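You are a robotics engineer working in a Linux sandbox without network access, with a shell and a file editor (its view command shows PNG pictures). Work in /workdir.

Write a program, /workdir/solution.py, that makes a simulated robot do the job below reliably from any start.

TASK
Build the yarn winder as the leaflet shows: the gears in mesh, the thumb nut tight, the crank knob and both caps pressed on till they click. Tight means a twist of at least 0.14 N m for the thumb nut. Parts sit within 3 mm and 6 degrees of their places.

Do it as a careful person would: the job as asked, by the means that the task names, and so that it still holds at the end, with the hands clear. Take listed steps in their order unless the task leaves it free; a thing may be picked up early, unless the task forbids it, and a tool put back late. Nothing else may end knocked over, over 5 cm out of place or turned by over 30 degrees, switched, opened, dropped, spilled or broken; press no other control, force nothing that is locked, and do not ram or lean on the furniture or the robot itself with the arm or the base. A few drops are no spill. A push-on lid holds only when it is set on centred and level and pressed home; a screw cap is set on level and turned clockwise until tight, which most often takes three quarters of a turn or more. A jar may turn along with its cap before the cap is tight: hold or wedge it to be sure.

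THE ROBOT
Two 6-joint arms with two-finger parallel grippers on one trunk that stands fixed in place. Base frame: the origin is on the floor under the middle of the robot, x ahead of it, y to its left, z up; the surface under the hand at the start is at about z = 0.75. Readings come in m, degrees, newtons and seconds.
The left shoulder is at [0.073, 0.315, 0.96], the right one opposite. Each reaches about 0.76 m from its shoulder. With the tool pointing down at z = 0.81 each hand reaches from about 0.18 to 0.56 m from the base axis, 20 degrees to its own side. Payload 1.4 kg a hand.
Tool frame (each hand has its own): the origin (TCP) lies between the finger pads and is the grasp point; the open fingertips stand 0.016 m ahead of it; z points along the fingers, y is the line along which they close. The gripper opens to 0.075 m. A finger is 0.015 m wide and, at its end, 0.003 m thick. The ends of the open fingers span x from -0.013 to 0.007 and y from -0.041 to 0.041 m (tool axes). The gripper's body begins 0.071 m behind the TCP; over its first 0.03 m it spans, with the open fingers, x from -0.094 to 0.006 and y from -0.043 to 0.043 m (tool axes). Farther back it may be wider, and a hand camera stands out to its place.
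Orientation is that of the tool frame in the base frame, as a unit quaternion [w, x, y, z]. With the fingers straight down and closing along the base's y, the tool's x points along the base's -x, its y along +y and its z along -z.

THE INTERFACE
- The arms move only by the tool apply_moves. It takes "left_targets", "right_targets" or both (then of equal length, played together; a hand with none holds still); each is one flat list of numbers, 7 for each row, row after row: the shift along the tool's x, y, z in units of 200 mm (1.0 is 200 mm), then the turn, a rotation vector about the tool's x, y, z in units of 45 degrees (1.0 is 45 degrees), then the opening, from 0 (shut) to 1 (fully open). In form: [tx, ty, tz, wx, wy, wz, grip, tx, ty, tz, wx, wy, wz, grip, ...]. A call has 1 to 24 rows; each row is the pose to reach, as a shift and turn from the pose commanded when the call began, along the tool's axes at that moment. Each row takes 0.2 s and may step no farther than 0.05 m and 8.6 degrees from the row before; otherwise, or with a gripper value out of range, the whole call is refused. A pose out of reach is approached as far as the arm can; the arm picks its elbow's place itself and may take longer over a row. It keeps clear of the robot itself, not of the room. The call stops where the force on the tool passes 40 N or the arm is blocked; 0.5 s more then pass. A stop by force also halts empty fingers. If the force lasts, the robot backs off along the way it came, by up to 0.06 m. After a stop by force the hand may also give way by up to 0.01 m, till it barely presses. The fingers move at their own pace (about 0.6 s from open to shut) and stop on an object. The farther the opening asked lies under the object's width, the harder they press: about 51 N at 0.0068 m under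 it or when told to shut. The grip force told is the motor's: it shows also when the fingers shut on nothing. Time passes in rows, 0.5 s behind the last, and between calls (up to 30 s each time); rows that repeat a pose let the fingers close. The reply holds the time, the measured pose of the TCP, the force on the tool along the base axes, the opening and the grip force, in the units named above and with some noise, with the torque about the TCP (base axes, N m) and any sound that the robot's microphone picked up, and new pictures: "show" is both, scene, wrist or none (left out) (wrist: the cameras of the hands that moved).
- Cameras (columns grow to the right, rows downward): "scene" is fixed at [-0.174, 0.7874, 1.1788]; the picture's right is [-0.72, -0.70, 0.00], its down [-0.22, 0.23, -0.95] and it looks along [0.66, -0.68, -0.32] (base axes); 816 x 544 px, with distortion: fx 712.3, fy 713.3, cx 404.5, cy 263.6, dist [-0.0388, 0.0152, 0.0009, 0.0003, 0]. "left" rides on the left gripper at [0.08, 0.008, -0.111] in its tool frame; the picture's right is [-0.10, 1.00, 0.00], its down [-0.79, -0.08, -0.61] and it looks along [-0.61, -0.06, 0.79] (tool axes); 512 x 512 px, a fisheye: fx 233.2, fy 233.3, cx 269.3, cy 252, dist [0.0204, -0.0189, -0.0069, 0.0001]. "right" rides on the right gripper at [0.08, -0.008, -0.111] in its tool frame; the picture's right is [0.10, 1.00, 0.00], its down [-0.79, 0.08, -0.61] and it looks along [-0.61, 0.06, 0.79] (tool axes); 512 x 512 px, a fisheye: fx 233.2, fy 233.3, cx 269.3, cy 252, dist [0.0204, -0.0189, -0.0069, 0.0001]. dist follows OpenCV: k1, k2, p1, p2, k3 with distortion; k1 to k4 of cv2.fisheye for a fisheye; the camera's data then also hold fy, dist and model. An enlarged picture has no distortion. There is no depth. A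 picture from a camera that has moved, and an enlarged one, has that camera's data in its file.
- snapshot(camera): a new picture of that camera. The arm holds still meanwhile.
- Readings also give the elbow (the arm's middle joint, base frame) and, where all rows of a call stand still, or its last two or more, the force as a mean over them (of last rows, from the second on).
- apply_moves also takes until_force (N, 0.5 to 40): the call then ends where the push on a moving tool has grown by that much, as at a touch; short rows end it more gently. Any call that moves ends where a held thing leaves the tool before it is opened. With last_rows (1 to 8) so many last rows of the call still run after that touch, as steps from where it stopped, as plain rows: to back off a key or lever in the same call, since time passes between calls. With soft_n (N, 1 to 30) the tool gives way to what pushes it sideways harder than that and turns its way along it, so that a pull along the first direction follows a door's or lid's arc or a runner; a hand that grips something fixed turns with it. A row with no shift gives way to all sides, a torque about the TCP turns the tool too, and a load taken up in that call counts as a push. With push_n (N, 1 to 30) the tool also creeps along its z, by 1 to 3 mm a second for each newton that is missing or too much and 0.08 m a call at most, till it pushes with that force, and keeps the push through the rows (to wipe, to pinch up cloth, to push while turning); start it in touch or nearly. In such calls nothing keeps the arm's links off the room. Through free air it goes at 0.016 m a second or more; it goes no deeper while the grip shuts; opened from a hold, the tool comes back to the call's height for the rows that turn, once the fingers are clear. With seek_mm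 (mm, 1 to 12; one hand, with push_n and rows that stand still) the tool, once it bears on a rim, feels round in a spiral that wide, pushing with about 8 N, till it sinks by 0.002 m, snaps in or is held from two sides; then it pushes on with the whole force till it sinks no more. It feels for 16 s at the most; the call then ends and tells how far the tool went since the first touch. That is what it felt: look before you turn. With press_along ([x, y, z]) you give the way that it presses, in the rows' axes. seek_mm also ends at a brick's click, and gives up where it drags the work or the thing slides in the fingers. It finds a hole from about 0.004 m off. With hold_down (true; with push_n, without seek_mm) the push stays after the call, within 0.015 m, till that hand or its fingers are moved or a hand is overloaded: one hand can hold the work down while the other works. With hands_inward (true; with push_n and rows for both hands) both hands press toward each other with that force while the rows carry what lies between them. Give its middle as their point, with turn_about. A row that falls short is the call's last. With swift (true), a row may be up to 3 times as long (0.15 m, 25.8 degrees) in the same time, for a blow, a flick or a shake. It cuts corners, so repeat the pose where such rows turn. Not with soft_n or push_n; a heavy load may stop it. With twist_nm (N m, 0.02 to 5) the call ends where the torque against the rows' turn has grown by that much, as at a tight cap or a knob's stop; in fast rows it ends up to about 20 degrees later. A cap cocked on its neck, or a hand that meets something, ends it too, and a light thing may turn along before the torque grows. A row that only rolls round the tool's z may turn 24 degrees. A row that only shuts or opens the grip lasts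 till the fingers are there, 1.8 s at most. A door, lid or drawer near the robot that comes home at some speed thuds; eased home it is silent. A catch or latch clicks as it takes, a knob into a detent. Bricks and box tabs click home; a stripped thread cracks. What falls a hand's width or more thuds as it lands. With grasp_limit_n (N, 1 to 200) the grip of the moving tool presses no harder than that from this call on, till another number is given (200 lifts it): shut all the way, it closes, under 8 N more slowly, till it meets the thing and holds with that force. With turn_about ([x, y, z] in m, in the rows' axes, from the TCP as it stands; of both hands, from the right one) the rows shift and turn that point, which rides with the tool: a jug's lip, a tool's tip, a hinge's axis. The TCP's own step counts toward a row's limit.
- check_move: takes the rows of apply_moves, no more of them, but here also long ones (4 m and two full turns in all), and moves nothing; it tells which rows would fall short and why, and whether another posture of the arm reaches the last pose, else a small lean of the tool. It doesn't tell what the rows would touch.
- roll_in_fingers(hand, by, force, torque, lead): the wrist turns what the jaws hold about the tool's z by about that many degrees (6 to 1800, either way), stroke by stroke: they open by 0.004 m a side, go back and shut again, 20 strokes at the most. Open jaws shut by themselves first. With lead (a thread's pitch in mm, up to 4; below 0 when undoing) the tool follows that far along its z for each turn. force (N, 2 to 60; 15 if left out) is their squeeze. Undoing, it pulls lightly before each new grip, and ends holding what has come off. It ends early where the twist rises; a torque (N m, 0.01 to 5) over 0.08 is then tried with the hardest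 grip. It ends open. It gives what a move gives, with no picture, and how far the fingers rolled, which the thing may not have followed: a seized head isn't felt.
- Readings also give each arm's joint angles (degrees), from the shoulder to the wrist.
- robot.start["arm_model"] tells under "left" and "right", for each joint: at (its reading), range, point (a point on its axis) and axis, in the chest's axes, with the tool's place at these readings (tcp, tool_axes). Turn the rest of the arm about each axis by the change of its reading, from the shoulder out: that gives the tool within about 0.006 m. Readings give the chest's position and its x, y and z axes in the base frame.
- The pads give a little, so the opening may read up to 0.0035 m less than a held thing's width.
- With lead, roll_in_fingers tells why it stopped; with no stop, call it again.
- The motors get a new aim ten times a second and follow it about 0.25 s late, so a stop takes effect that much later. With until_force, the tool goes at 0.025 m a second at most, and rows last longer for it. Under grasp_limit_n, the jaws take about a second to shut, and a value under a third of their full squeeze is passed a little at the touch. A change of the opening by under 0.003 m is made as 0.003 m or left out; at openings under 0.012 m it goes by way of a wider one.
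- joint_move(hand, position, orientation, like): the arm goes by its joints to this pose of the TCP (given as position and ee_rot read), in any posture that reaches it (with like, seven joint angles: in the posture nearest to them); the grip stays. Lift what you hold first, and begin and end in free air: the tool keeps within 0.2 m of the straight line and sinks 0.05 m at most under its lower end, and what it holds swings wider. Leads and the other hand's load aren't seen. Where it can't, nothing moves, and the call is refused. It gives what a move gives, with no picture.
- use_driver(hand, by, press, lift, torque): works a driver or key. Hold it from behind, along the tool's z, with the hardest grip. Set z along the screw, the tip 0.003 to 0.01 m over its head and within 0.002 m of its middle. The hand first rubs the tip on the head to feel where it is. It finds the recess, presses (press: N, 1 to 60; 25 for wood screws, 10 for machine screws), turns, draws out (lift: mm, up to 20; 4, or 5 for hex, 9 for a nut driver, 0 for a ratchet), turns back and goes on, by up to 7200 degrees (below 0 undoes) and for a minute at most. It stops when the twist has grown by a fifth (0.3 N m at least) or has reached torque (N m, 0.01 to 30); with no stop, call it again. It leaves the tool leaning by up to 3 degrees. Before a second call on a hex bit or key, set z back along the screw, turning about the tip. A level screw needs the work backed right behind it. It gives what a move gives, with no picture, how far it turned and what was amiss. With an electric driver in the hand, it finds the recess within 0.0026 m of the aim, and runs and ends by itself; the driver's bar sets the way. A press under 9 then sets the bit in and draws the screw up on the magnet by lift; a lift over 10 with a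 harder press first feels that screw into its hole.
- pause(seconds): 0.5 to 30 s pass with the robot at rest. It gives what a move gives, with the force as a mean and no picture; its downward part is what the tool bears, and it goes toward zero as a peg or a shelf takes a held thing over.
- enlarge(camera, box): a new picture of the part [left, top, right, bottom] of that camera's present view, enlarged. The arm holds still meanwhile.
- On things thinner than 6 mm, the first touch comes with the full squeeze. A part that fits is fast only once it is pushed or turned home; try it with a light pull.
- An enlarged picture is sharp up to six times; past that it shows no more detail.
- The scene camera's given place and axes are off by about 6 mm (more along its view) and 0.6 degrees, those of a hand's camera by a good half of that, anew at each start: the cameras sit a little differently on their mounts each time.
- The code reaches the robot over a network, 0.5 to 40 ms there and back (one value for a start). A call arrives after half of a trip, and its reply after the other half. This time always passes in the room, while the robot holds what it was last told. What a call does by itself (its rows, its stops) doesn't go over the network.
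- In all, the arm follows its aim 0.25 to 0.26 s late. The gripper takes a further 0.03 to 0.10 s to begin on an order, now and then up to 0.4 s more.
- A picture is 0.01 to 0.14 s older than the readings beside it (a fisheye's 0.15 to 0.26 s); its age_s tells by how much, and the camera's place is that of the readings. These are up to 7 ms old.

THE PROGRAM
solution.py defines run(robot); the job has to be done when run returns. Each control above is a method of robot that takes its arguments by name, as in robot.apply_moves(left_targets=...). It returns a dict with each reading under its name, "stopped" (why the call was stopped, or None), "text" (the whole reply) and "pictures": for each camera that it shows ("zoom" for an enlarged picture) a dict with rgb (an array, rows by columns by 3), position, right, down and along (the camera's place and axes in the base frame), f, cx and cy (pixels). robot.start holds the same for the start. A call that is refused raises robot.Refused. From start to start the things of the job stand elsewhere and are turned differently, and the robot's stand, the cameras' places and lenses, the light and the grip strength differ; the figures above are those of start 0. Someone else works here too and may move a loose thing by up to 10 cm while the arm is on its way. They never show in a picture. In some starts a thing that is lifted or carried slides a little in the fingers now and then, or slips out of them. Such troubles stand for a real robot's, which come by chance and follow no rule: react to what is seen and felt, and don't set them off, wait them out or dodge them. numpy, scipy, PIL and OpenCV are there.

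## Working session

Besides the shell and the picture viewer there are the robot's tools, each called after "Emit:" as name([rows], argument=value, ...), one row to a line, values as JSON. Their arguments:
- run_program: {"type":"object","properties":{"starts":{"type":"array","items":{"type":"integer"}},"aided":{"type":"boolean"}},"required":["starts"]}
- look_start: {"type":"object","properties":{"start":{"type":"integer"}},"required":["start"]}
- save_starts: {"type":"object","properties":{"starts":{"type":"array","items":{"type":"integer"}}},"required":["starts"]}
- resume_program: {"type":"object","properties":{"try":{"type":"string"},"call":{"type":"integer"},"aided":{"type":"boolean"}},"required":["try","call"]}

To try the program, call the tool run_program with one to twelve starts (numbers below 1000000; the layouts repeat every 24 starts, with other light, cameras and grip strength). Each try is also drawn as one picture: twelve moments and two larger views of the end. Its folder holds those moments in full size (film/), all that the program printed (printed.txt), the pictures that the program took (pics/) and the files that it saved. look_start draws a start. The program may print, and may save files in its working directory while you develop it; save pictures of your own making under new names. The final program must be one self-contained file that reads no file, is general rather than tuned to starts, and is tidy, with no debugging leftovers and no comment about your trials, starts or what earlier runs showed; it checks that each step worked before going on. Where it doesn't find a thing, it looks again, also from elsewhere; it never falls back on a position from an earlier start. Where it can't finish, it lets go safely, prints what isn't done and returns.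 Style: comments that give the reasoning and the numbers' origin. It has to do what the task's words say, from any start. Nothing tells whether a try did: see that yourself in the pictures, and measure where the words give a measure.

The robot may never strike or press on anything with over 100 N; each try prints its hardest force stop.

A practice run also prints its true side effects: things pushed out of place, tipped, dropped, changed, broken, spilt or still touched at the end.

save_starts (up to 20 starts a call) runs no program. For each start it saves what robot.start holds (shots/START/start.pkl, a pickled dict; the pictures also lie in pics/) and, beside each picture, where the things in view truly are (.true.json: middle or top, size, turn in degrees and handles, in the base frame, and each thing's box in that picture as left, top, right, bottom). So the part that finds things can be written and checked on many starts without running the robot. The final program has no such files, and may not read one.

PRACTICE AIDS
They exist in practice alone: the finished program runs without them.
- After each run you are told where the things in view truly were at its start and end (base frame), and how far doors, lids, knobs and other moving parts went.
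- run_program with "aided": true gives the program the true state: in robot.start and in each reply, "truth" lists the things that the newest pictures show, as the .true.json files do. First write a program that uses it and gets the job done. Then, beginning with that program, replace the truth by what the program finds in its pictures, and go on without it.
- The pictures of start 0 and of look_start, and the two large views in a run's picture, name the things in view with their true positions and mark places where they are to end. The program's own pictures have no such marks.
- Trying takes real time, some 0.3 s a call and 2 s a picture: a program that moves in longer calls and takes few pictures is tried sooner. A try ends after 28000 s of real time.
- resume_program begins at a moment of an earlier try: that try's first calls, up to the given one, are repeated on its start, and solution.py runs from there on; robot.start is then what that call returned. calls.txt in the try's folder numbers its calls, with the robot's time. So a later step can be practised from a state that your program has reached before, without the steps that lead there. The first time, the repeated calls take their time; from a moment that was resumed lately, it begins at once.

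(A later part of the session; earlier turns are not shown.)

```bash
cd /workdir && cat src/h_plan.py src/i_bench.py
```

```text
# ---------------------------------------------------------------- choosing how to hold a part

JAW_ROOM = 8 * MM   # how much wider than a part the fingers open around it
HOVER = 35 * MM     # how far above a grasp the hand stops to look
SLANT = .6          # the cost of letting a part go while it leans by 10 degrees
REGRASP = 2.5       # the cost of setting a part down and taking it again, as much as one cramped pose


def pose_costs(arm, tools, opening, obstacles, rise):
    """How awkward each pose of the tool is; infinite if it is out of reach or touches something.
    The pose that lies higher by rise has to be in reach as well."""
    costs = np.full(tools.shape[:-2], np.inf)
    chain, flat, tools = arm.cal.chain, costs.reshape(-1), tools.reshape(-1, 4, 4)
    index = np.flatnonzero((tools[:, 2, 2] < .3) & (abs(tools[:, 2, 1]) < .72) & (chain.slack(chain.solve(tools)) > -12 * DEG))
    if len(index):
        angles, slack = arm.cal.solve(tools[index])
        slack = np.minimum(slack, arm.cal.solve(shifted(tools[index], rise * EZ))[1])
        index, angles, slack = (a[slack > 1 * DEG] for a in (index, angles, slack))
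    if len(index):
        gaps = clearances(arm.balls(angles, opening), obstacles)
        cost = (2 * (1 - slack / (14 * DEG)).clip(0) ** 2 + 2 * ((1 - gaps / (8 * MM)).clip(0) ** 2).sum(1)
                + 2 * (1 + tools[index, 2, 2]) + 2 * abs(tools[index, 2, 1]) + .1 * (angles[:, 4:] ** 2).sum(1))
        flat[index] = np.where(gaps.min(1) > .3 * MM, cost, np.inf)
    return costs


class Stop:
    """A pose in which a part may rest, with the cost of every hold there by arm, grip, lean and heading.
    The part may be set down turned about its axis by each of its spins, for which tolls tells the extra
    cost, and leaning by each of the slants."""

    def __init__(self, part, T, arms, obstacles, tolls=0., rise=HOVER, slants=(0,)):
        self.part, self.pose, self.obstacles, self.rise, self.slants = part, T, obstacles, rise, slants
        self.tolls = tolls + 0 * part.spins
        self.to_go = 0.  # the cost of the rest of the way from here
        self.costs = np.array([[pose_costs(arm, T @ holds, width + JAW_ROOM, obstacles, rise)
                                for holds, width in zip(part.holds, part.widths)] for arm in arms])

    def putting(self):
        """For every hold, the cost of setting the part down here and going on from there."""
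        costs = np.min([np.roll(self.costs, -k, 3) + toll for k, toll in enumerate(self.tolls)], 0)
        costs = np.pad(costs, ((0, 0), (0, 0), (2, 2), (0, 0)), constant_values=np.inf)
        return np.min([np.roll(costs, k, 2)[:, :, 2:-2] + SLANT * abs(k) for k in self.slants], 0) + self.to_go

    def offer(self, arm):
        """The cost of setting the part down here by the hold that an arm really has, and its pose for that."""
        slants = np.array(self.slants)[:, None]
        tipped = pose(p=PAD) @ pose(about(EY, slants * 10 * DEG)) @ pose(p=-PAD)
        upright = self.pose @ spin(self.part.spins)
        poses = upright @ inv(arm.hold) @ tipped @ arm.hold
        lift = apply(upright, self.part.bulk.hull)[..., 2].min(-1) - apply(poses, self.part.bulk.hull)[..., 2].min(-1)
        poses = shifted(poses, lift[..., None] * EZ)
        costs = pose_costs(arm, poses @ inv(arm.hold), arm.width + JAW_ROOM, self.obstacles, self.rise)
        costs += self.tolls + SLANT * abs(slants)
        return costs.min(), poses.reshape(-1, 4, 4)[costs.argmin()]


def own_costs(part):
    """For every hold, the cost of being shallow, and of the hand coming close to the part but at its pads."""
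    costs = []
    for holds, width, shy in zip(part.holds, part.widths, part.shy):
        balls = placed_balls(holds.reshape(-1, 4, 4), hand_balls(width + JAW_ROOM))
        gaps = clearances(balls, [(part.bulk, pose())])[:, 1].reshape(holds.shape[:2])
        costs.append(np.where(gaps > .7 * MM, 3 * (1 - gaps / (3.5 * MM)).clip(0) ** 2 + 1.5 * (shy > 0), np.inf))
    return np.array(costs)


def free_spots(part, fixtures, obstacles):
    """A few roomy, level spots across the near side of the table. The table surely reaches from one
    board to the other, so they lie within the outline round all the fixtures."""
    points = grid((.2, .6), (-.55, .55), .01, 0).reshape(-1, 3)
    outline = cv2.convexHull(np.float32([apply(f.pose, f.bulk.corners[0])[:, :2] for f in fixtures]).reshape(-1, 2))
    points[:, 2] = ground(points, fixtures)
    even = np.ptp(ground(points[:, None] + circle(part.shape.radius + 4 * MM, 0, 16), fixtures), axis=1) == 0
    points = points[even & [cv2.pointPolygonTest(outline, (x, y), True) > .01 for x, y, _ in points]]
    room = np.min([shape.distance(apply(inv(T), points + 8 * MM * EZ)) for shape, T in obstacles if shape is not BOARD_BULK], 0)
    room -= part.shape.radius
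    points, room = points[room > 8 * MM], room[room > 8 * MM]
    worth = np.minimum(room, .05) - .4 * norm(points[:, :2] - np.array([(.38, y) for y in (.26, .1, 0, -.1, -.26)])[:, None])
    return points[np.unique(worth.argmax(1))] if len(points) else []


def spare_stops(part, arms, fixtures, obstacles):
    """Every way to set a part down on a free spot. On its side it may roll, which costs extra."""
    return [Stop(part, resting(part, turn, spot), arms, obstacles, .7 * (turn[2, 2] < .5), slants=part.slants)
            for spot in free_spots(part, fixtures, obstacles) for turn in part.rests]


def route(part, start, seat, find_spares):
    """The cost of the whole way to the seat for every first hold, and the stops that may be used."""
    own, stops = own_costs(part), [seat]
    holding = own + seat.putting()
    if (start.costs + holding).min() > 2 * REGRASP:
        stops += find_spares()
        for _ in range(3):
            for stop in stops[1:]:
                stop.to_go = REGRASP + (stop.costs + holding).min()
            holding = own + np.min([stop.putting() for stop in stops], 0)
    return start.costs + holding, stops
# ---------------------------------------------------------------- knowing what is on the table

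SURVEY = [  # for the left hand: x, y, z, heading, lean, sideways lean
    (.42, .42, .98, 15, 10, 0), (.48, .30, .97, 0, 25, 0), (.36, .24, .97, -10, 0, 20), (.36, .16, .97, -70, 10, 0),
    (.45, .06, .97, -30, 15, 0), (.40, .10, .97, 20, 15, 0), (.44, .16, .96, -20, 35, -15), (.33, .10, .97, -35, 5, 0),
    (.29, .33, .97, 10, 0, 0)]
PARK = (.28, .47, 1., 30, 5, 0)
GAZE = np.array([.03, 0, .18])  # a point in the tool's frame that the camera sees well, clear of the fingers
SEARCH_ORDER = TALL, LOW, LARGE, MEDIUM, SMALL, CONE, PLATE, NUT, AXLE_CAP, CONE_CAP, KNOB  # plainest first


def station(arm, x, y, z, heading, lean, side):
    return pose(tool_axes(arm.side * heading * DEG, lean * DEG, arm.side * side * DEG), (x, arm.side * y, z))


def cube(middle, half):
    return middle + half * np.r_[np.eye(3), -np.eye(3)]


def level(T):
    """The pose turned upright by the least turn."""
    return pose(turn_onto(T[:3, 2], EZ) @ T[:3, :3], T[:3, 3])


class Bench:
    """The arms, and what their cameras have shown of the table."""

    def __init__(self, robot):
        self.robot = robot
        self.arms = [Arm(robot, name) for name in ('left', 'right')]
        self.fixtures, self.furniture = [], [(PLATFORM, pose())]
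        self.places = {}   # where each loose part lies
        self.mounted = {}  # the parts that are home, in the base's frame
        self.tours = 0

    @property
    def base(self):
        return self.fixtures[0]

    def obstacles(self, without=None):
        placed = {**self.places, **{part: self.base.pose @ T for part, T in self.mounted.items()}}
        return ([(fixture.bulk, fixture.pose) for fixture in self.fixtures] + self.furniture
                + [(part.bulk, T) for part, T in placed.items() if part is not without])

    def blinds(self, without=None):
        """What may hide a part from a camera. The boards lie too low for that."""
        held = [(arm.part.bulk, arm.held) for arm in self.arms if arm.part not in (None, without)]
        return held + [(shape, T) for shape, T in self.obstacles(without) if shape is not BOARD_BULK]

    def assembly(self):
        """A model of the base with all that is on it."""
        def others(part):
            return [(other.bulk, T) for other, T in self.mounted.items() if other is not part]
        return Model(BASE, 'wood', others(None), [(part.shape, T, part.colour, others(part)) for part, T in self.mounted.items()])

    def seat(self, part):
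        """Where a part belongs, in the base's frame."""
        at, height = SEATS[part][:2]
        T, mate = pose(p=np.r_[at, height] * MM), self.mounted.get(MATES.get(part))
        if part is KNOB:
            return mate @ T
        if part is PLATE:
            return T @ spin(yaw_of(mate))
        if mate is not None:  # gears in mesh: a tooth of one faces a gap of the other
            toward = np.arctan2(*(T - mate)[1::-1, 3])
            return T @ spin(toward + np.pi + ((toward - yaw_of(mate)) / MATES[part].pitch - .5) * part.pitch)
        return T

    def park(self, arm):
        if norm((arm.tool - station(arm, *PARK))[:3, 3]) > .03:
            arm.travel(station(arm, *PARK), self.obstacles())
        if arm.astray:
            arm.rejoin()

    def move(self, arm, goal):
        """Bring a hand to a pose in free air, with the other one parked."""
        self.park(self.arms[arm.side > 0])
        arm.travel(backed_off(goal, 10 * MM), self.obstacles())
        arm.descend(goal, 10 * MM)

    def tour(self):
        """For each arm, wide pictures of the table from all its stations, which differ from tour to tour."""
        views, change = [], np.multiply((-.01, .03, .01, 12, -4, 0), (0, 1, -1)[self.tours % 3])
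        self.tours += 1
        for arm in self.arms:
            self.park(arm)
        for arm in self.arms:
            arm.grip, own = 0, []
            for where in SURVEY:
                arm.descend(station(arm, *where + change), 10 * MM, step=.035)
                own.append(arm.snapshot())
            arm.grip = .4
            arm.follow([station(arm, *PARK)], .035, rest=3)
            if not self.fixtures:
                arm.white = np.median([unit(table_colour(view)) for view in own], 0)
            for view in own:
                view.white = arm.white
            views.append(own)
        return views

    def visit(self, spot, count):
        """Bring a hand to that many poses from which its camera sees the spot, each from another side."""
        turns = tool_axes(np.arange(-105, 106, 15)[:, None] * DEG, np.arange(-20, 46, 13) * DEG).reshape(-1, 3, 3)
        tools, obstacles, options = pose(turns, spot - turns @ GAZE), self.obstacles(), []
        for arm in self.arms:
            eyes = (tools @ arm.cal.eye)[:, :3, 3]
            hidden = sum(shape.crossed(apply(inv(T), eyes), apply(inv(T), spot))[0] for shape, T in obstacles)
            costs = pose_costs(arm, tools, 0, obstacles, 10 * MM) + 3 * hidden
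            options.append((np.sort(costs)[:30].clip(0, 20).mean() + 2 * norm(arm.tool[:3, 3] - spot), arm, eyes - spot, costs))
        _, arm, rays, costs = min(options, key=lambda option: option[0])
        arm.grip = 0
        for _ in range(count if costs.min() < np.inf else 0):
            best = costs.argmin()
            self.move(arm, tools[best])
            yield arm
            costs += 5 * ramp(angle_between(rays, rays[best]), 45 * DEG, 0)

    def close_ups(self, spot, part):
        middle = np.r_[spot[:2], TABLE + 6 * MM + part.height / 2]
        field = np.r_[cube(middle, part.shape.radius + 8 * MM), cube(spot, part.shape.radius + 8 * MM)[[0, 1, 3, 4]]]
        return [arm.enlarge(field) for arm in self.visit(middle, 3)]

    def look_around(self, current):
        """Find the fixtures and every part that is not home yet; the current one may be on its peg.
        The first look also calibrates the arms."""
        left, right = self.tour()
        views, again = left + right, bool(self.fixtures)
        if again:
            self.find_fixtures_again(views)
        else:
            fixtures, share = calibrate(self.arms, (left, right))
            say('calibrated', share)  #DBG
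            if share < .87 - .05 * self.tours:  # about 0.9 unless something was moved meanwhile
                raise Trouble('the pictures of the table do not agree')
            for arm in self.arms:
                arm.measure_eye()
            self.fixtures = fixtures
        holder = find_holder(views, self.fixtures[2])
        self.furniture = [(PLATFORM, pose()), (LEAFLET, find_leaflet(views)), (HOLDER_BULK, holder)]
        self.places = {part: holder @ T for part, T in HOLDER_SLOTS.items() if part not in self.mounted}
        plan = Plan(views, self.fixtures, self.blinds())
        seated = self.inspect(current, self.seat(current)) if again else None
        if seated is not None:
            self.places[current] = self.base.pose @ seated
        for part in SEARCH_ORDER:
            if part not in self.mounted and (part is not current or seated is None):
                self.find(part, plan.spots(part, [thing for thing in self.blinds(part) if thing[0] is not BASE_BULK]))

    def find_fixtures_again(self, views):
        for fixture, side in zip(self.fixtures, (0, 1, -1)):
            model = Model(BOARD, 'wood') if side else self.assembly()
            old = spin(yaw_of(fixture.pose), (*fixture.pose[:2, 3], TABLE))
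            new = find_slab(views, 'board' if side else 'beech', fixture.bulk, side)[0]
            new = new @ spin(np.pi * (new[:3, 0] @ old[:3, 0] < 0))
            fits = [model.fit(T, views, within((5, 5, .01), (.001, .001, 2))) for T in (old, new)]
            say(' fixture', [(mm(inv(old) @ T)[[0, 1, 5]], round(q, 2)) for T, q in fits])  #DBG
            fixture.pose = max(fits, key=lambda found: found[1])[0]

    def find(self, part, spots=()):
        """Look closely where a part is expected, then at the spots, until one place shows it well."""
        T, share, others = self.places.get(part), 0, self.blinds(part)
        for spot in ([] if T is None else [None]) + list(spots):
            if share > .6:
                break
            expected, spot = spot is None, apply(T, part.shape.middle) if spot is None else spot
            views = self.close_ups(spot, part)
            if views and expected:
                T = part.model.fit(T, views, within(1.5, 1.5), others)[0]
                share = agreement_each(part.model, T, views, others)
            if views and share <= .6:
                T, share = max((T, share), recognise(part, spot, views, self.fixtures, others), key=lambda found: found[1])
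        say('found', part.name, share, judge(self, part, T))  #DBG
        self.places.pop(part, None)
        if share > .35:
            self.places[part] = settled(part, T, self.fixtures)

    def sight_base(self, arm, spot):
        """Measure the base around a spot given in its frame, and return the two pictures. The arm's error
        differs from pose to pose by some millimetres, so only what is seen from one pose fits together."""
        spot, below = apply(self.base.pose, [spot, (*spot[:2], DECK * MM)])
        views = [arm.enlarge(cube(spot, .035)), arm.enlarge(cube(below, .1))]
        prior = shifted(level(self.base.pose), (TABLE - self.base.pose[2, 3]) * EZ)
        others = [(part.bulk, T) for part, T in self.places.items()] + [(arm.part.bulk, arm.held) for arm in self.arms if arm.part]
        T, share = self.assembly().fit(prior, views, within((3, 3, 1.5), (.15, .15, 1)), others, pose(p=below))
        say(' base', (apply(T @ inv(self.base.pose), spot) - spot) * 1e3, rotvec(T[:3, :3] @ prior[:3, :3].T) / DEG, share); shot(views[0], BASE, T)  #DBG
        if share < .45:
            raise Trouble('the base is not where it was')
        self.base.pose = T
        return views

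    def inspect(self, part, T):
        """Measure a part that should be on its peg near T. Returns its pose in the base's frame, or None."""
        views, frames = [], []
        for arm in self.visit(apply(self.base.pose @ T, part.shape.middle), 2):
            views.append(self.sight_base(arm, apply(T, part.shape.middle))[int(part.shape.radius > .035)])
            frames.append(self.base.pose)
        for view, frame in zip(views, frames):
            view.pose = self.base.pose @ inv(frame) @ view.pose
        others, fits = self.blinds(part), []
        for lift in (0, 5 * MM, 10 * MM):
            start = self.base.pose @ pose(T[:3, :3], self.seat(part)[:3, 3] + lift * EZ)
            fits.append(fit_spin(part, start, views, within((.6, .6, 2), (1, 1, max(1, part.pitch / DEG / 5))), others))
        seen, share = max(fits, key=lambda found: found[1])
        say(' inspected', part.name, mm(inv(self.base.pose @ self.seat(part)) @ seen), [round(f[1], 2) for f in fits]); shot(views[0], part.shape, seen)  #DBG
        return inv(self.base.pose) @ seen if share > .4 else None
```

```bash
cd /workdir && cat src/j_job.py src/k_run.py
```

```text
# ---------------------------------------------------------------- the job

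ATTEMPTS = 6
THREAD = 1.25 * MM  # the pitch of M8


class Job(Bench):
    attempt, random = 0, np.random.default_rng(0)

    def seat_stop(self, part):
        T, tolls = self.base.pose @ self.seat(part), 0.
        if part is SMALL:  # only whole teeth keep it in mesh
            tolls = np.where(abs(wrap(part.spins, part.pitch)) < 1e-6, 0, np.inf)
        if part is LARGE:  # its pin should end where an arm can put the knob on, and away from the spindle
            pins = apply(T @ spin(part.spins), np.r_[PIN, 0] * MM)
            reach = np.min([norm((pins - arm.cal.chain.foot)[:, :2]) for arm in self.arms], 0)
            tolls = 15 * (reach - max(reach.min(), .48)).clip(0) + .3 * (1 + np.cos(part.spins))
        return Stop(part, T, self.arms, self.obstacles(part), tolls, (SEATS[part][2] + 18) * MM)

    def spare_stops(self, part):
        return spare_stops(part, self.arms, self.fixtures, self.obstacles(part))

    def sight_held(self, arm, spread):
        """Measure how the part sits in the fingers."""
        part = arm.part
        view = arm.enlarge(apply(arm.held, part.bulk.hull))
        tool = view.pose @ inv(arm.cal.eye)
        T, share = part.model.fit(tool @ arm.hold, [view], spread, frame=tool @ pose(p=PAD))
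        say(' held', mm(inv(tool @ pose(p=PAD)) @ T @ inv(arm.hold) @ pose(p=PAD)), share); shot(view, part.shape, T)  #DBG
        if share < .3:
            raise Trouble('the %s has shifted in the fingers' % part.name)
        arm.hold = inv(tool) @ T

    def grasp(self, part, costs):
        """Take a part by the cheapest hold, after a last look from just above it."""
        if self.attempt:  # vary the hold after one has failed
            costs = costs + self.random.normal(0, .4, costs.shape[:3] + (1,))
        side, grip, lean, heading = np.unravel_index(costs.argmin(), costs.shape)
        if costs.min() == np.inf:
            raise Trouble('neither arm can handle the %s as it lies' % part.name)
        arm, hold, width, T = self.arms[side], part.holds[grip, lean, heading], part.widths[grip], self.places[part]
        say('grasp', part.name, arm.name, grip, LEANS[lean] / DEG, costs.min())  #DBG
        arm.grip = (width + JAW_ROOM) / GRIP_MAX
        self.move(arm, backed_off(T @ hold, HOVER))
        view = arm.enlarge(apply(T, part.bulk.hull))
        seen, share = part.model.fit(T, [view], within(2.5, (1, 1, 3)), self.blinds(part))
        say(' lies', mm(inv(T) @ seen), share); shot(view, part.shape, seen)  #DBG
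        if share < .2:
            raise Trouble('the %s is not where it was' % part.name)
        arm.arrive(seen @ hold, 1.2 * MM, HOVER)
        arm.set_grip(0)
        say(' gripped', (arm.tool - seen @ hold)[:3, 3] * 1e3, arm.opening * 1e3, width * 1e3)  #DBG
        if not -4.5 * MM < arm.opening - width < 2 * MM:  # the pads give by up to 3.5 mm
            raise Trouble('the fingers have missed the %s' % part.name)
        # Closing turns the part square to the pads and moves it to the middle between them.
        local, centre = inv(arm.tool) @ seen, apply(hold, PAD)
        turn = turn_onto(local[:3, :3] @ hold[:3, 1], EY) @ local[:3, :3]
        arm.part, arm.width, arm.hold = part, width, pose(turn, apply(local, centre) * [1, 0, 1] - turn @ centre)
        arm.origin = self.places.pop(part)
        return arm

    def let_go(self, arm):
        """Open the fingers, and raise them until nothing is left between them."""
        if arm.part:
            self.places[arm.part] = arm.held
        arm.part = None
        arm.set_grip(arm.opening + JAW_ROOM + 1.5 * MM)
        tools = backed_off(arm.tool, np.arange(HOVER, .16, .01))
        angles, slack = arm.cal.solve(tools)
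        gaps = clearances(arm.balls(angles, 0), self.obstacles()).min(1)
        enough = (gaps > 8 * MM) | np.r_[slack[1:] < -3 * DEG, True]
        arm.glide(tools[enough.argmax()], step=.012, rest=2)

    def set_down(self, arm, T):
        self.move(arm, shifted(T @ inv(arm.hold), 15 * MM * EZ))
        arm.descend(T @ inv(arm.hold), 12 * MM, apply(T, arm.part.shape.middle), 1)
        say(' set down', mm(inv(T) @ arm.held))  #DBG
        self.let_go(arm)

    def fetch(self, part):
        """Take a part by a hold with which it can be put on. Where no such hold is to be had, set it down
        in between: turned, or where the other arm reaches it. Returns the arm and the seat to aim for."""
        for _ in range(5):
            if part not in self.places:
                raise Trouble('the %s is nowhere to be seen' % part.name)
            start, seat = Stop(part, self.places[part], self.arms, self.obstacles(part)), self.seat_stop(part)
            costs, stops = route(part, start, seat, lambda: self.spare_stops(part))
            arm = self.grasp(part, costs)
            arm.glide(shifted(arm.tool, HOVER * EZ), step=.012, rest=2)
            self.sight_held(arm, within((2, .7, 2), (1.5, 4, 1.5)))
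            cost, T, stop = min(((*stop.offer(arm), stop) for stop in stops), key=lambda offer: offer[0] + offer[2].to_go)
            if cost + stop.to_go == np.inf:
                raise Trouble('the %s sits badly in the fingers' % part.name)
            if stop is seat:
                return arm, inv(self.base.pose) @ T
            say(' via', T[:3, 3], T[:3, 2], cost)  #DBG
            self.set_down(arm, T)
            self.find(part)
        raise Trouble('the %s cannot be turned the right way' % part.name)

    def line_up(self, arm, seat, height):
        """Hover the part that high over its seat, and measure both from there. Returns the seat."""
        part, mate = arm.part, MATES.get(arm.part)
        for _ in range(3):
            goal = self.base.pose @ seat @ pose(p=height * EZ) @ inv(arm.hold)
            if norm((arm.tool - goal)[:2, 3]) > .02:
                self.move(arm, goal)
            else:
                arm.descend(goal, 9 * MM)
            self.sight_held(arm, within((2, .5, 2), (1, 4, 1)))
            views = self.sight_base(arm, seat[:3, 3] + (height - 10 * MM) * EZ)
            if mate:  # it may have turned since it was put on
                T, share = mate.model.fit(self.base.pose @ self.mounted[mate], views, within(.4, (.3, .3, mate.pitch / DEG / 6)), self.blinds(mate))
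                say(' mate', mm(inv(self.base.pose @ self.mounted[mate]) @ T), share)  #DBG
                if share > .45:
                    self.mounted[mate] = spin(yaw_of(inv(self.base.pose) @ T), self.mounted[mate][:3, 3])
            # Of the turns in which it fits, take the one nearest to how it hangs.
            seat, repeat = self.seat(part), part.pitch if part is SMALL else part.period
            hangs = yaw_of(inv(self.base.pose @ seat) @ arm.held)
            seat = seat @ spin(hangs - wrap(hangs, repeat) if part in (MEDIUM, SMALL, PLATE, TALL, LOW) else hangs)
            off = untwist(inv(self.base.pose @ seat @ pose(p=height * EZ)) @ arm.held)
            if norm(off[:3]) < 5 * MM and norm(off[3:]) < 3 * DEG:
                break
        return self.base.pose @ seat

    def peck(self, arm, seat, entry):
        """Dab the part on its peg, each time at the likeliest spot that is left, until it sinks.
        The first dab is 3 mm off on purpose: it tells how high the part stays when it misses."""
        over = seat @ pose(p=(entry - 1 * MM) * EZ)
        cells, untried = grid((-.006, .0061), (-.006, .0061), .25 * MM, 0), 1
        ray = unit((arm.tool @ arm.cal.eye - over)[:3, 3])
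        along = unit(ray * FLAT)
        across = np.cross(along, EZ)
        force = max(2.5, 8 * MM / arm.give(over[:3, 3]))  # enough to sink plainly
        spot, trim, top = 3 * MM * across, np.zeros(3), -3 * MM
        for count in range(36):
            arm.descend(shifted(over @ inv(arm.hold), spot + trim), 9 * MM, over[:3, 3], force)
            off = (arm.held - over)[:3, 3]
            say('   peck along/side/z', np.array([off @ along, off @ across, off[2]]) * 1e3, np.array([spot @ along, spot @ across]) * 1e3, force, said(arm))  #DBG
            if off[2] < top - 1.4 * MM:
                return shifted(seat, off * FLAT)
            top = max(top, off[2])
            trim -= .8 * (off - spot) * FLAT
            if count:
                untried *= 1 - .9 * np.exp(-(norm((cells - off) * FLAT) / .8e-3) ** 4)
            # The camera judges distance less well than direction, and a wrong distance shows in the height.
            miss = cells - 1.5 * top * ray[2] * ray
            belief = (1 + ((miss @ along / (.6e-3 + 1.8e-3 * ray @ along)) ** 2 + (miss @ across / .6e-3) ** 2) / 4) ** -3
            spot = cells.reshape(-1, 3)[cv2.GaussianBlur(belief * untried, (0, 0), 2).argmax()]
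        arm.glide(shifted(over @ inv(arm.hold), 10 * MM * EZ))
        raise Trouble('the %s does not find its peg' % arm.part.name)

    def lower(self, arm, seat, height, force):
        """Press the part toward that height over its seat. Returns how high it is then."""
        now = (arm.held - seat)[2, 3]
        while True:  # in stages, since the force grows with the way that the part fails to follow
            stage = max(height, now - (8 if now > (SEATS[arm.part][3] - 7) * MM else 20) * MM)
            arm.press(shifted(seat @ inv(arm.hold), np.outer([(now + stage) / 2, stage], EZ)), seat[:3, 3], force)
            now = (arm.held - seat)[2, 3]
            say('   lower', stage * 1e3, force, mm(inv(seat) @ arm.held), said(arm))  #DBG
            if stage == height:
                return now
            if now > stage + 5 * MM:
                raise Trouble('the %s sticks on its way down' % arm.part.name)

    def push_home(self, arm, seat):
        """Bring a part that is on its peg all the way down, and let go of it."""
        part, arm.clicked = arm.part, False
        if part in (MEDIUM, SMALL):  # if its teeth land on those of its mate, try it turned a little
            for turn in np.array([0, 1, -1, 2, -2, 3]) * part.pitch / 6:
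                if self.lower(arm, seat @ spin(turn), 5 * MM, 3) < 7 * MM:
                    break
                self.lower(arm, seat @ spin(turn), 16 * MM, 0)
            seat = seat @ spin(turn)
        if part is NUT:
            self.lower(arm, seat, 7 * MM, 4)
        else:
            for force in range(3, 40 if part in CLICKING else 20, 4):
                height = self.lower(arm, seat, 0, force)
                if arm.clicked if part in CLICKING else height < 1.5 * MM:
                    break
        self.lower(arm, seat, max((arm.held - seat)[2, 3], 0), 0)
        self.let_go(arm)
        if part in CLICKING and not arm.clicked:
            raise Trouble('the %s has not clicked' % part.name)

    def plan_stroke(self):
        """The arm and the hold that can turn the nut furthest in one go, its first heading and its sweep."""
        headings, best = np.arange(0, 360, 10) * DEG, (-np.inf,)
        seat, obstacles = self.base.pose @ self.seat(NUT), self.obstacles(NUT)
        for arm, lean in itertools.product(self.arms, np.arange(-20, 71, 10) * DEG):
            hold = pose(tool_axes(0, lean), 9.5 * MM * EZ) @ pose(p=-PAD)
            costs = pose_costs(arm, seat @ spin(headings) @ hold, NUT.widths[0] + JAW_ROOM, obstacles, HOVER)
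            for first, steps in itertools.product(range(36), (3, 6, 9, 12, 15)):
                worth = 2.5 * np.log(steps) - costs[first - np.arange(steps + 1)].max()
                if worth > best[0]:
                    best = worth, arm, spin(headings[first]) @ hold, steps * 10 * DEG
        if best[0] == -np.inf:
            raise Trouble('neither arm can turn the thumb nut')
        return best[1:]

    def screw(self):
        """Turn the nut down in strokes until it is tight.

        The wrist's springs serve as a torque wrench: turning freely, the tool trails its aim by about
        0.6 degrees, and each further degree is 0.175 N m. Near the end each step leads by only 4 degrees,
        which limits the twist to 0.6 N m; a lag of 2.5 degrees is twice the twist that is asked for."""
        arm, hold, sweep = self.plan_stroke()
        say('screw', arm.name, np.arccos(-hold[2, 2]) / DEG, sweep / DEG)  #DBG
        height = (inv(self.base.pose) @ self.places[NUT] - self.seat(NUT))[2, 3]
        turned, lowest, lag = 0, height, 0

        def tool(angle, lift=0.):
            return self.base.pose @ self.seat(NUT) @ spin(-angle, (height + lift) * EZ) @ hold

        arm.grip = (NUT.widths[0] + JAW_ROOM) / GRIP_MAX
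        self.move(arm, tool(0, HOVER))
        for stroke in itertools.count():
            arm.descend(tool(0, 0 if stroke else 12 * MM), 5 * MM)
            if stroke % 3 == 0:  # the base creeps a little with each stroke
                views = self.sight_base(arm, self.seat(NUT)[:3, 3] + 10 * MM * EZ)
                seat = self.base.pose @ self.seat(NUT)
                T, share = fit_spin(NUT, shifted(seat, height * EZ), views[:1], within((.4, .4, 1.2), (1, 1, 6)), self.blinds(NUT))
                say('  nut', stroke, turned / DEG, height * 1e3, mm(inv(seat) @ T), share, lag / DEG); shot(views[0], NUT.shape, T)  #DBG
                self.places[NUT], height = T, (T - seat)[2, 3]
                if height < lowest - .7 * MM:
                    turned, lowest = 0, height
                if share < .3 or turned > 3 * 360 * DEG:
                    self.let_go(arm)
                    raise Trouble('the thumb nut does not go down')
                arm.arrive(tool(0), 1.2 * MM, 5 * MM if stroke else 12 * MM)
            arm.set_grip(0)
            axis, angle, stalls = (self.base.pose @ self.seat(NUT))[:3, 3], 0, 0
            while angle < sweep - 3 * DEG and stalls < 2:
                step = 4 if lag > 1.3 * DEG or height < .6 * MM else 15 if height < 2.5 * MM else 30
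                aim = min(angle + step * DEG, sweep + 1 * DEG)
                arm.press(tool(np.linspace(angle, aim, 5)[1:]), axis, 5)
                lag = yaw_of(arm.tool @ inv(tool(aim)))
                if height < 1.5 * MM: say('     ', aim / DEG, lag / DEG, said(arm))  #DBG
                angle, stalls = aim - lag, stalls + 1 if lag > 2.5 * DEG else 0
            turned += angle
            height = max(height - THREAD * angle / (2 * np.pi), 0)
            arm.press(tool(angle), axis, 0)
            if stalls == 2:
                return self.let_go(arm)
            arm.set_grip(NUT.widths[0] + JAW_ROOM)
            arm.follow(arm.motors(tool(np.linspace(angle, 0, 20), 4 * MM)))

    def mount(self, part):
        """Put one part in its place, and make sure that it is there."""
        seat = self.base.pose @ self.seat(part)
        if part not in self.places or not self.on_peg(part, self.places[part]):
            arm, seat = self.fetch(part)
            for height in dict.fromkeys(SEATS[part][2:]):
                lined_up = self.line_up(arm, seat, (height + 8) * MM)
                seat = inv(self.base.pose) @ lined_up
            self.push_home(arm, self.peck(arm, lined_up, height * MM))
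        elif part is not NUT:  # left there by an attempt that did not get it home
            arm = self.grasp(part, Stop(part, self.places[part], self.arms, self.obstacles(part)).costs + own_costs(part))
            self.push_home(arm, spin(yaw_of(arm.held), (*arm.held[:2, 3], seat[2, 3])))
        if part is NUT:
            self.screw()
        T = self.inspect(part, level(inv(self.base.pose) @ self.places[part]))
        if T is None or abs((T - self.seat(part))[2, 3]) > 2 * MM:
            raise Trouble('the %s is not in its place' % part.name)
        del self.places[part]
        self.mounted[part] = spin(yaw_of(T), self.seat(part)[:3, 3])

    def on_peg(self, part, T):
        off = (T - self.base.pose @ self.seat(part))[:3, 3]
        return norm(off[:2]) < 4 * MM and off[2] < (SEATS[part][3] - 1) * MM and T[2, 2] > .95

    def free_hand(self, arm):
        """Put down whatever the hand still holds, and take it out of the way."""
        part = arm.part
        if part and not self.on_peg(part, arm.held):
            off = (arm.held - self.base.pose @ self.seat(part))[:3, 3]
            threaded = SEATS[part][2] * MM - off[2] if norm(off[:2]) < .02 else 0
            arm.glide(shifted(arm.tool, (max(threaded, 0) + 15 * MM) * EZ), step=.012)
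            offers = [stop.offer(arm) for stop in self.spare_stops(part)]
            cost, T = min(offers, key=lambda offer: offer[0], default=(np.inf, None))
            self.set_down(arm, T if cost < np.inf else arm.origin)
        elif part or arm.tool[2, 3] < TABLE + .17:
            self.let_go(arm)
        self.park(arm)

    def withdraw(self):
        """Get both hands empty and clear of the work, the busy one first."""
        for arm in sorted(self.arms, key=lambda arm: abs(arm.tool[1, 3]) - bool(arm.part)):
            for _ in range(3):
                try:
                    self.free_hand(arm)
                    break
                except (Trouble, self.robot.Refused) as trouble:
                    print('While withdrawing the %s hand: %s.' % (arm.name, trouble))

    def build(self):
        """Mount the parts in the leaflet's order. After any mishap, look at the whole table anew."""
        for part in PARTS:
            for self.attempt in range(ATTEMPTS * (part not in self.mounted)):
                try:
                    if self.attempt or not self.fixtures:
                        self.withdraw()
                        self.look_around(part)
                    self.mount(part)
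                    checkpoint(self, part.name)  #DBG
                    break
                except (Trouble, self.robot.Refused) as trouble:
                    print('While fitting the %s: %s.' % (part.name, trouble))
                    if STRICT: raise  #DBG
            if part not in self.mounted:
                return
def run(robot):
    job = Job(robot)
    job.build()
    job.withdraw()
    missing = [part.name for part in PARTS if part not in job.mounted]
    print('Not fitted: %s.' % ', '.join(missing) if missing else 'The yarn winder is built.')
```

```bash
cd /workdir && cat src/c1_shape.py src/c2_view.py
```

```text
# ---------------------------------------------------------------- solid models
# Models are written in millimetres and kept in metres.

def circle(r, z, n=48, at=(0, 0), phase=0):
    a = phase * DEG + np.arange(n) * 2 * np.pi / n
    return np.c_[at[0] + r * np.cos(a), at[1] + r * np.sin(a), np.full(n, float(z))]


def rectangle(a, b, z, at=(0, 0), corner=0):
    arc = np.linspace(0, 1, 7 if corner else 1)
    return np.array([(at[0] + sx * (a / 2 - corner) + corner * np.cos(t),
                      at[1] + sy * (b / 2 - corner) + corner * np.sin(t), z)
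                     for k, (sx, sy) in enumerate([(1, 1), (-1, 1), (-1, -1), (1, -1)])
                     for t in (k + arc) * np.pi / 2])


class Shape:
    """A solid made of convex pieces, with sample points along every edge that a camera may see."""

    def __init__(self, step=None):
        self.step, self.rows, self.pieces, self.corners = step, [], [], []

    def edge(self, a, b, n1, n2, crease, tag):
        count = max(1, round(norm(b - a) / self.step))
        for s in (np.arange(count) + .5) / count:
            self.rows.append(np.r_[(a + (b - a) * s) * MM, unit(b - a), n1, n2, crease, tag])

    def loft(self, rings, tag=0, creases=True):
        """Add the solid between rings of points that run anticlockwise and follow one another upward."""
        n = len(rings[0])
        up = unit(np.cross(rings[0][1] - rings[0][0], rings[0][2] - rings[0][1]))
        normals = [np.tile(-up, (n, 1))]
        for a, b in zip(rings, rings[1:]):
            sides = unit(np.cross(np.roll(a, -1, 0) - b, np.roll(b, -1, 0) - a))
            normals.append(sides)
            faces = np.r_[sides[::max(1, n // 16)], [up, -up]]
            self.corners.append(np.r_[a, b] * MM)
            self.pieces.append(np.c_[faces, (self.corners[-1] @ faces.T).max(0)])
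        normals.append(np.tile(up, (n, 1)))
        for j, i in itertools.product(range(len(rings) if self.step else 0), range(n)):
            here, above, beside = normals[j][i], normals[j + 1][i], normals[j][i - 1]
            self.edge(rings[j][i], rings[j][(i + 1) % n], here, above, creases and here @ above < .6, tag)
            if j:
                self.edge(rings[j - 1][i], rings[j][i], here, beside, creases and here @ beside < .6, tag)
        return self

    def lathe(self, profile, n=48, at=(0, 0), phase=0, **options):
        return self.loft([circle(r, z, n, at, phase) for r, z in profile], **options)

    def box(self, a, b, low, high, at=(0, 0), corner=0, **options):
        return self.loft([rectangle(a, b, z, at, corner) for z in (low, high)], **options)

    def hole(self, ring, facing=EZ, tag=0):
        """Add the rim of a hole in a face."""
        for a, b in zip(ring, np.roll(ring, -1, 0)):
            self.edge(a, b, facing, facing, True, tag)
        return self

    def done(self):
        rows = np.array(self.rows).reshape(-1, 14)
        self.points, self.along, self.n1, self.n2 = np.split(rows[:, :12], 4, axis=1)
        self.crease, self.tag = rows[:, 12] > 0, rows[:, 13].astype(int)
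        self.planes = np.vstack(self.pieces).astype(np.float32)
        self.first = np.cumsum([0] + [len(p) for p in self.pieces[:-1]])
        self.hull = np.vstack(self.corners)
        self.low, self.high = self.hull.min(0), self.hull.max(0)
        self.middle = (self.low + self.high) / 2
        self.radius = norm(self.hull - self.middle).max()
        del self.rows
        return self

    def distance(self, X):
        """Distance of points from the solid, below zero inside; near corners it comes out short."""
        beyond = X.astype(np.float32) @ self.planes[:, :3].T - self.planes[:, 3]
        return np.maximum.reduceat(beyond, self.first, axis=1).min(1)

    def crossed(self, X, eye, grow=-.15 * MM):
        """Whether the line of sight meets the solid before each point, and whether behind it."""
        closing = (eye - X).astype(np.float32) @ self.planes[:, :3].T
        room = self.planes[:, 3] + np.float32(grow) - X.astype(np.float32) @ self.planes[:, :3].T
        t = room / np.where(closing == 0, np.float32(1e-9), closing)
        enter = np.maximum.reduceat(np.where(closing < 0, t, -9), self.first, axis=1)
        leave = np.minimum.reduceat(np.where(closing >= 0, t, 9), self.first, axis=1)
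        through = enter < leave
        return (through & (leave > 0) & (enter < 1)).any(1), (through & (enter < 0)).any(1)

    def seen(self, eye):
        """The edge samples that show from eye, and which of them are on the outline."""
        front1, front2 = (((eye - self.points) * n).sum(1) > 0 for n in (self.n1, self.n2))
        rim = front1 != front2
        index = np.flatnonzero(rim | (front1 & self.crease))
        hidden, backed = self.crossed(self.points[index], eye)
        return index[~hidden], (rim[index] & ~backed)[~hidden]
# ---------------------------------------------------------------- pictures

class View:
    """A picture with its lens and the camera's pose."""

    def __init__(self, picture):
        self.rgb = picture['rgb']
        self.size = np.array(self.rgb.shape[1::-1])
        self.f = np.array([picture['f'], picture.get('fy', picture['f'])])
        self.centre = np.array([picture['cx'], picture['cy']]) - .5  # pixel middles are whole numbers
        self.fisheye = picture['dist'] if picture.get('model') == 'fisheye' else None
        axes = np.array([picture['right'], picture['down'], picture['along']]).T
        self.pose = rigid(pose(axes, picture['position']))
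        self.own = []  # (shape, pose in the camera) of what rides with the camera
        self.prepare()

    def prepare(self):
        r, g, b = np.moveaxis(cv2.GaussianBlur(self.rgb.astype(np.float32), (0, 0), .7), 2, 0)
        self.colour = np.dstack([(r + g + b) / 3, 2 * (r - g), 2 * (b - g)])
        self.fields = {}

    def bent(self, angle):
        k, a2 = self.fisheye, angle ** 2
        return 1 + a2 * (k[0] + a2 * (k[1] + a2 * (k[2] + a2 * k[3])))

    def pixel(self, X):
        """Pixels of points given in the camera's frame."""
        if self.fisheye is None:
            return X[..., :2] / np.maximum(X[..., 2:], 1e-4) * self.f + self.centre
        angle = np.minimum(np.arctan2(norm(X[..., :2]), X[..., 2]), 1.25)
        return unit(X[..., :2]) * (angle * self.bent(angle))[..., None] * self.f + self.centre

    def inside(self, u, margin=2):
        ok = ((u > margin) & (u < self.size - 1 - margin)).all(-1)
        # The fisheye's picture is a disc; it darkens from about 245 pixels out.
        return ok if self.fisheye is None else ok & (norm(u - self.centre) < 245 - margin)

    def sample(self, image, u):
        grid = u.reshape(len(u), -1, 2).astype(np.float32)
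        values = cv2.remap(image, grid, None, cv2.INTER_LINEAR, borderMode=cv2.BORDER_REPLICATE)
        return values.reshape(u.shape[:-1] + image.shape[2:])

    def hidden(self, X, others, grow=.6 * MM):
        """Which points (camera frame) lie behind the own hand or other things (shape, true pose)."""
        hidden = np.zeros(len(X), bool)
        rays, to_camera = unit(X), inv(self.pose)
        for shape, T in self.own + [(shape, to_camera @ T) for shape, T in others]:
            middle = apply(T, shape.middle)
            near = ~hidden & (norm(np.cross(rays, middle)) < shape.radius + grow)
            if near.any():
                back = inv(T)
                hidden[near] = shape.crossed(apply(back, X[near]), back[:3, 3], grow)[0]
        return hidden

    def profiles(self, image, u, normal, steps):
        """The image along each normal, averaged over three pixels sideways."""
        line = u[:, None] + steps[:, None] * normal[:, None]
        side = (normal[:, ::-1] * [1, -1])[:, None]
        return sum(self.sample(image, line + k * side) for k in (-1, 0, 1)) / 3

    def find_edges(self, u, normal, reach, grey=1.):
        """Offset (pixels) and contrast of the likeliest colour edge along each normal."""
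        step = max(.5, reach / 12)
        steps = np.arange(-round(reach / step) - 2, round(reach / step) + 3) * step
        colour = self.profiles(self.colour, u, normal, steps)
        colour *= np.float32([grey, 1, 1]) / (colour[..., 0].mean(1) + 12)[:, None, None]
        slope = norm(colour[:, 2:] - colour[:, :-2])
        before, here, after = slope[:, :-2], slope[:, 1:-1], slope[:, 2:]
        score = ((here >= after) & (here > before)) * np.sqrt(here) * np.exp(-.8 * (steps[2:-2] / reach) ** 2)
        best = np.arange(len(u)), score.argmax(1)
        a, b, c = before[best], here[best], after[best]
        offset = steps[2:-2][best[1]] + step * np.clip(.5 * (a - c) / np.minimum(a - 2 * b + c, -1e-9), -1, 1)
        return offset, b * (score[best] > 0)

    def find_outline(self, u, normal, reach, field):
        """The same for an outline: where the thing's own colour (field) falls off going outward.
        Shading and shadows make stronger edges nearby that would mislead a plain search."""
        step = max(.5, reach / 12)
        steps = np.arange(-round(reach / step) - 2, round(reach / step) + 3) * step
        like = self.profiles(field, u, normal, steps)
        fall = (like[:, :-4] - like[:, 4:]).clip(0)
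        best = np.arange(len(u)), (fall * np.exp(-.5 * (steps[2:-2] / reach) ** 2)).argmax(1)
        offset = steps[2:-2][best[1]]
        finer, contrast = self.find_edges(u + offset[:, None] * normal, normal, max(1., step), grey=.3)
        return offset + finer * (contrast > 0), fall[best]


class Edges:
    """The edges of a model that show in a picture: their pixels u and outward normals."""

    def __init__(self, view, shape, T, others=()):
        local = inv(view.pose) @ T
        index, outline = shape.seen(inv(local)[:3, 3])
        X = apply(local, shape.points[index])
        u = view.pixel(X)
        lens = np.stack([view.pixel(X + 1e-5 * axis) - u for axis in np.eye(3)], -1) / 1e-5
        along = turned_by(lens, shape.along[index] @ local[:3, :3].T)
        keep = view.inside(u) & (X[:, 2] > .01) & (norm(along) > .2 * view.f[0] / norm(X))
        keep[keep] = ~view.hidden(X[keep], others)
        self.index, self.outline, X, self.u, lens, along = (a[keep] for a in (index, outline, X, u, lens, along))
        self.view, self.shape, self.own = view, shape, self.outline & (shape.tag[self.index] == 0)
        self.normal = unit(along)[:, ::-1] * [1, -1]
        outward = turned_by(lens, (shape.n1 + shape.n2)[self.index] @ local[:3, :3].T)
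        self.normal[(self.normal * outward).sum(1) < 0] *= -1
        # Pixels along the normal for a small twist of the camera, and for one of the thing.
        push = np.einsum('ni,nij->nj', self.normal, lens)
        self.by_camera = -np.c_[push, np.cross(X, push)]
        push = push @ local[:3, :3]
        self.by_thing = np.c_[push, np.cross(shape.points[self.index], push)]
        self.scale = norm(push)  # pixels per metre

    def rate(self, poses, colour, gap, most):
        """How well these edges suit the picture at each of many poses, and how many were tried. The
        picture is probed gap metres to both sides: the colours should differ, the inner be the thing's."""
        view = self.view
        pick = np.flatnonzero(self.outline | (np.arange(len(self.u)) % 2 == 0))
        pick = pick[np.linspace(0, len(pick) - 1, min(most, len(pick))).astype(int)]
        u = view.pixel(apply((inv(view.pose) @ poses).astype(np.float32), np.float32(self.shape.points[self.index[pick]])))
        step = self.normal[pick] * np.maximum(1, gap * self.scale[pick, None])
        (inner, like), (outer, unlike) = ((view.sample(view.colour, v), view.sample(likeness(view, colour), v)) for v in (u - step, u + step))
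        contrast = ramp(norm(inner - outer) / (inner[..., 0] + outer[..., 0] + 24), .01, .07)
        return (np.where(self.own[pick], like - unlike + .3 * like, 0) + .6 * contrast).sum(1), len(pick)


class Match(Edges):
    """A model's edges, each matched with an edge of the picture within reach (m)."""

    def __init__(self, view, shape, T, reach, others=(), field=None):
        super().__init__(view, shape, T, others)
        self.offset = self.contrast = self.weight = self.expected = np.zeros(len(self.u))
        self.spread = 1.
        if len(self.u):
            self.search(view, reach, field)

    def search(self, view, reach, field):
        pixels, own = float(np.clip(reach * np.median(self.scale), 2, 60)), self.own
        self.offset, self.contrast = view.find_edges(self.u, self.normal, pixels)
        if field is not None and own.any():
            offset, fall = view.find_outline(self.u[own], self.normal[own], pixels, field)
            # Against a ground of the same colour only the plain edge is left.
            plain = (fall < .12) & (reach < 2.6 * MM)
            self.offset[own] = np.where(plain, self.offset[own], offset)
            self.contrast[own] = np.where(plain, self.contrast[own], fall * .3)
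        # Inner edges only count once the outline has brought the model close.
        usable = self.outline.copy() if reach > 2.6 * MM else ~self.crowded()
        self.expected = usable * np.where(self.outline, 1, .5)
        self.spread = max(.3, pixels / 5)
        self.weight = (self.expected * (self.contrast > .015) * np.minimum(self.contrast / .1, 1)
                       / (1 + (self.offset / self.spread) ** 2) ** 2)

    def crowded(self):
        """Edges with a parallel one under 3.5 pixels away: in the picture the two blur into one."""
        u, normal = self.u.astype(np.float32), self.normal.astype(np.float32)
        side = normal[:, ::-1] * np.float32([1, -1])
        across = abs(normal @ u.T - (normal * u).sum(1)[:, None])
        along = abs(side @ u.T - (side * u).sum(1)[:, None])
        near = along < (3 + .6 * self.shape.step * MM * self.scale)[:, None]
        return (near & (across > .7) & (across < 3.5) & (across > along / 2) & (abs(normal @ normal.T) > .8)).any(1)

    def equations(self, J):
        """Normal equations of the robust least squares step. Neighbouring samples share their
        errors, so one sample counts as if it were good to four times the search's spread."""
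        weight = self.weight / (4 * self.spread) ** 2
        return J.T @ (J * weight[:, None]), J.T @ (weight * self.offset)


class Model:
    """Shapes that move as one. Each member is (shape, its pose in the model, colour, what hides it
    within the model)."""

    def __init__(self, shape, colour, blinds=(), members=()):
        self.members, self.middle = [(shape, pose(), colour, blinds), *members], shape.middle

    def shown(self, T, views, others):
        """Each member in each view: view, shape, its pose in the model, colour, what may hide it."""
        return [(view, shape, local, colour, [*others, *((bulk, T @ S) for bulk, S in blinds)])
                for view in views for shape, local, colour, blinds in self.members]

    def narrow_down(self, T, views, spread, others=(), frame=None):
        """Try many poses around T, then ever closer around the best of them. spread tells how far T
        may be off: three shifts and three turns, in the given frame or about the model's middle.
        Returns the best pose and its rating, about 1.5 if it suits well."""
        frame = T @ pose(p=self.middle) if frame is None else frame
        edges = [(Edges(view, shape, T @ local, blinds), local, colour)
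                 for view, shape, local, colour, blinds in self.shown(T, views, others)]
        edges = [entry for entry in edges if len(entry[0].u) > 8]
        if not edges:
            return T, 0.
        random, best = np.random.default_rng(0), np.zeros((12, 6))
        for scale in (1.1, .5, .25, .12):
            draws = np.r_[best, np.repeat(best, 40, 0) + scale * random.standard_normal((480, 6))]
            poses = frame @ twist(draws * spread) @ inv(frame) @ T
            gap = np.clip(.6 * scale * max(spread[:3]), .3 * MM, 4 * MM)
            totals, tried = zip(*(found.rate(poses @ local, colour, gap, max(50, 200 // len(edges)))
                                  for found, local, colour in edges))
            rating = sum(totals) / (sum(tried) + 10)
            order = np.argsort(.008 * (draws ** 2).sum(1) - rating)[:12]
            best = draws[order]
        return rigid(poses[order[0]]), rating[order[0]]

    def refine(self, T, views, spread, others=(), frame=None, prior=None):
        """Pull a pose that is nearly right onto the edges in the views, by least squares."""
        prior = T if prior is None else prior
        frame = prior @ pose(p=self.middle) if frame is None else frame
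        link, stiffness = inv(prior) @ frame, spread ** -2
        for reach in np.array([1.5, 1.5, 1, 1, .7]) * MM:
            H, b = np.diag(stiffness), -stiffness * untwist(inv(frame) @ T @ link)
            for view, shape, local, colour, blinds in self.shown(T, views, others):
                match = Match(view, shape, T @ local, reach, blinds, likeness(view, colour))
                dH, db = match.equations(match.by_thing @ adjoint(inv(local) @ link))
                H, b = H + dH, b + db
            T = rigid(T @ link @ twist(np.linalg.solve(H, b)) @ inv(link))
        return T

    def agreement(self, T, views, others=()):
        """The share of the visible edges that lie on an edge in the pictures."""
        found, expected = 0, 3
        for view, shape, local, _, blinds in self.shown(T, views, others):
            match = Match(view, shape, T @ local, 1 * MM, blinds)
            close = np.exp(-.5 * (match.offset / np.maximum(.7, .25 * MM * match.scale)) ** 2)
            found += (match.expected * close * ramp(match.contrast, .012, .04)).sum()
            expected += match.expected.sum()
        return found / expected

    def fit(self, T, views, spread, others=(), frame=None):
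        """The pose near T that suits the views best, and its agreement with them. Wood grain offers
        edges everywhere, so they only count where the colours are right too."""
        close, rating = self.narrow_down(T, views, spread, others, frame)
        T = self.refine(close, views, spread, others, frame, T)
        return T, self.agreement(T, views, others) * float(ramp(rating, .25, .6))


def within(shift, turn):
    """A spread from millimetres and degrees, each one number or three."""
    return np.r_[np.ones(3) * shift * MM, np.ones(3) * turn * DEG]
```

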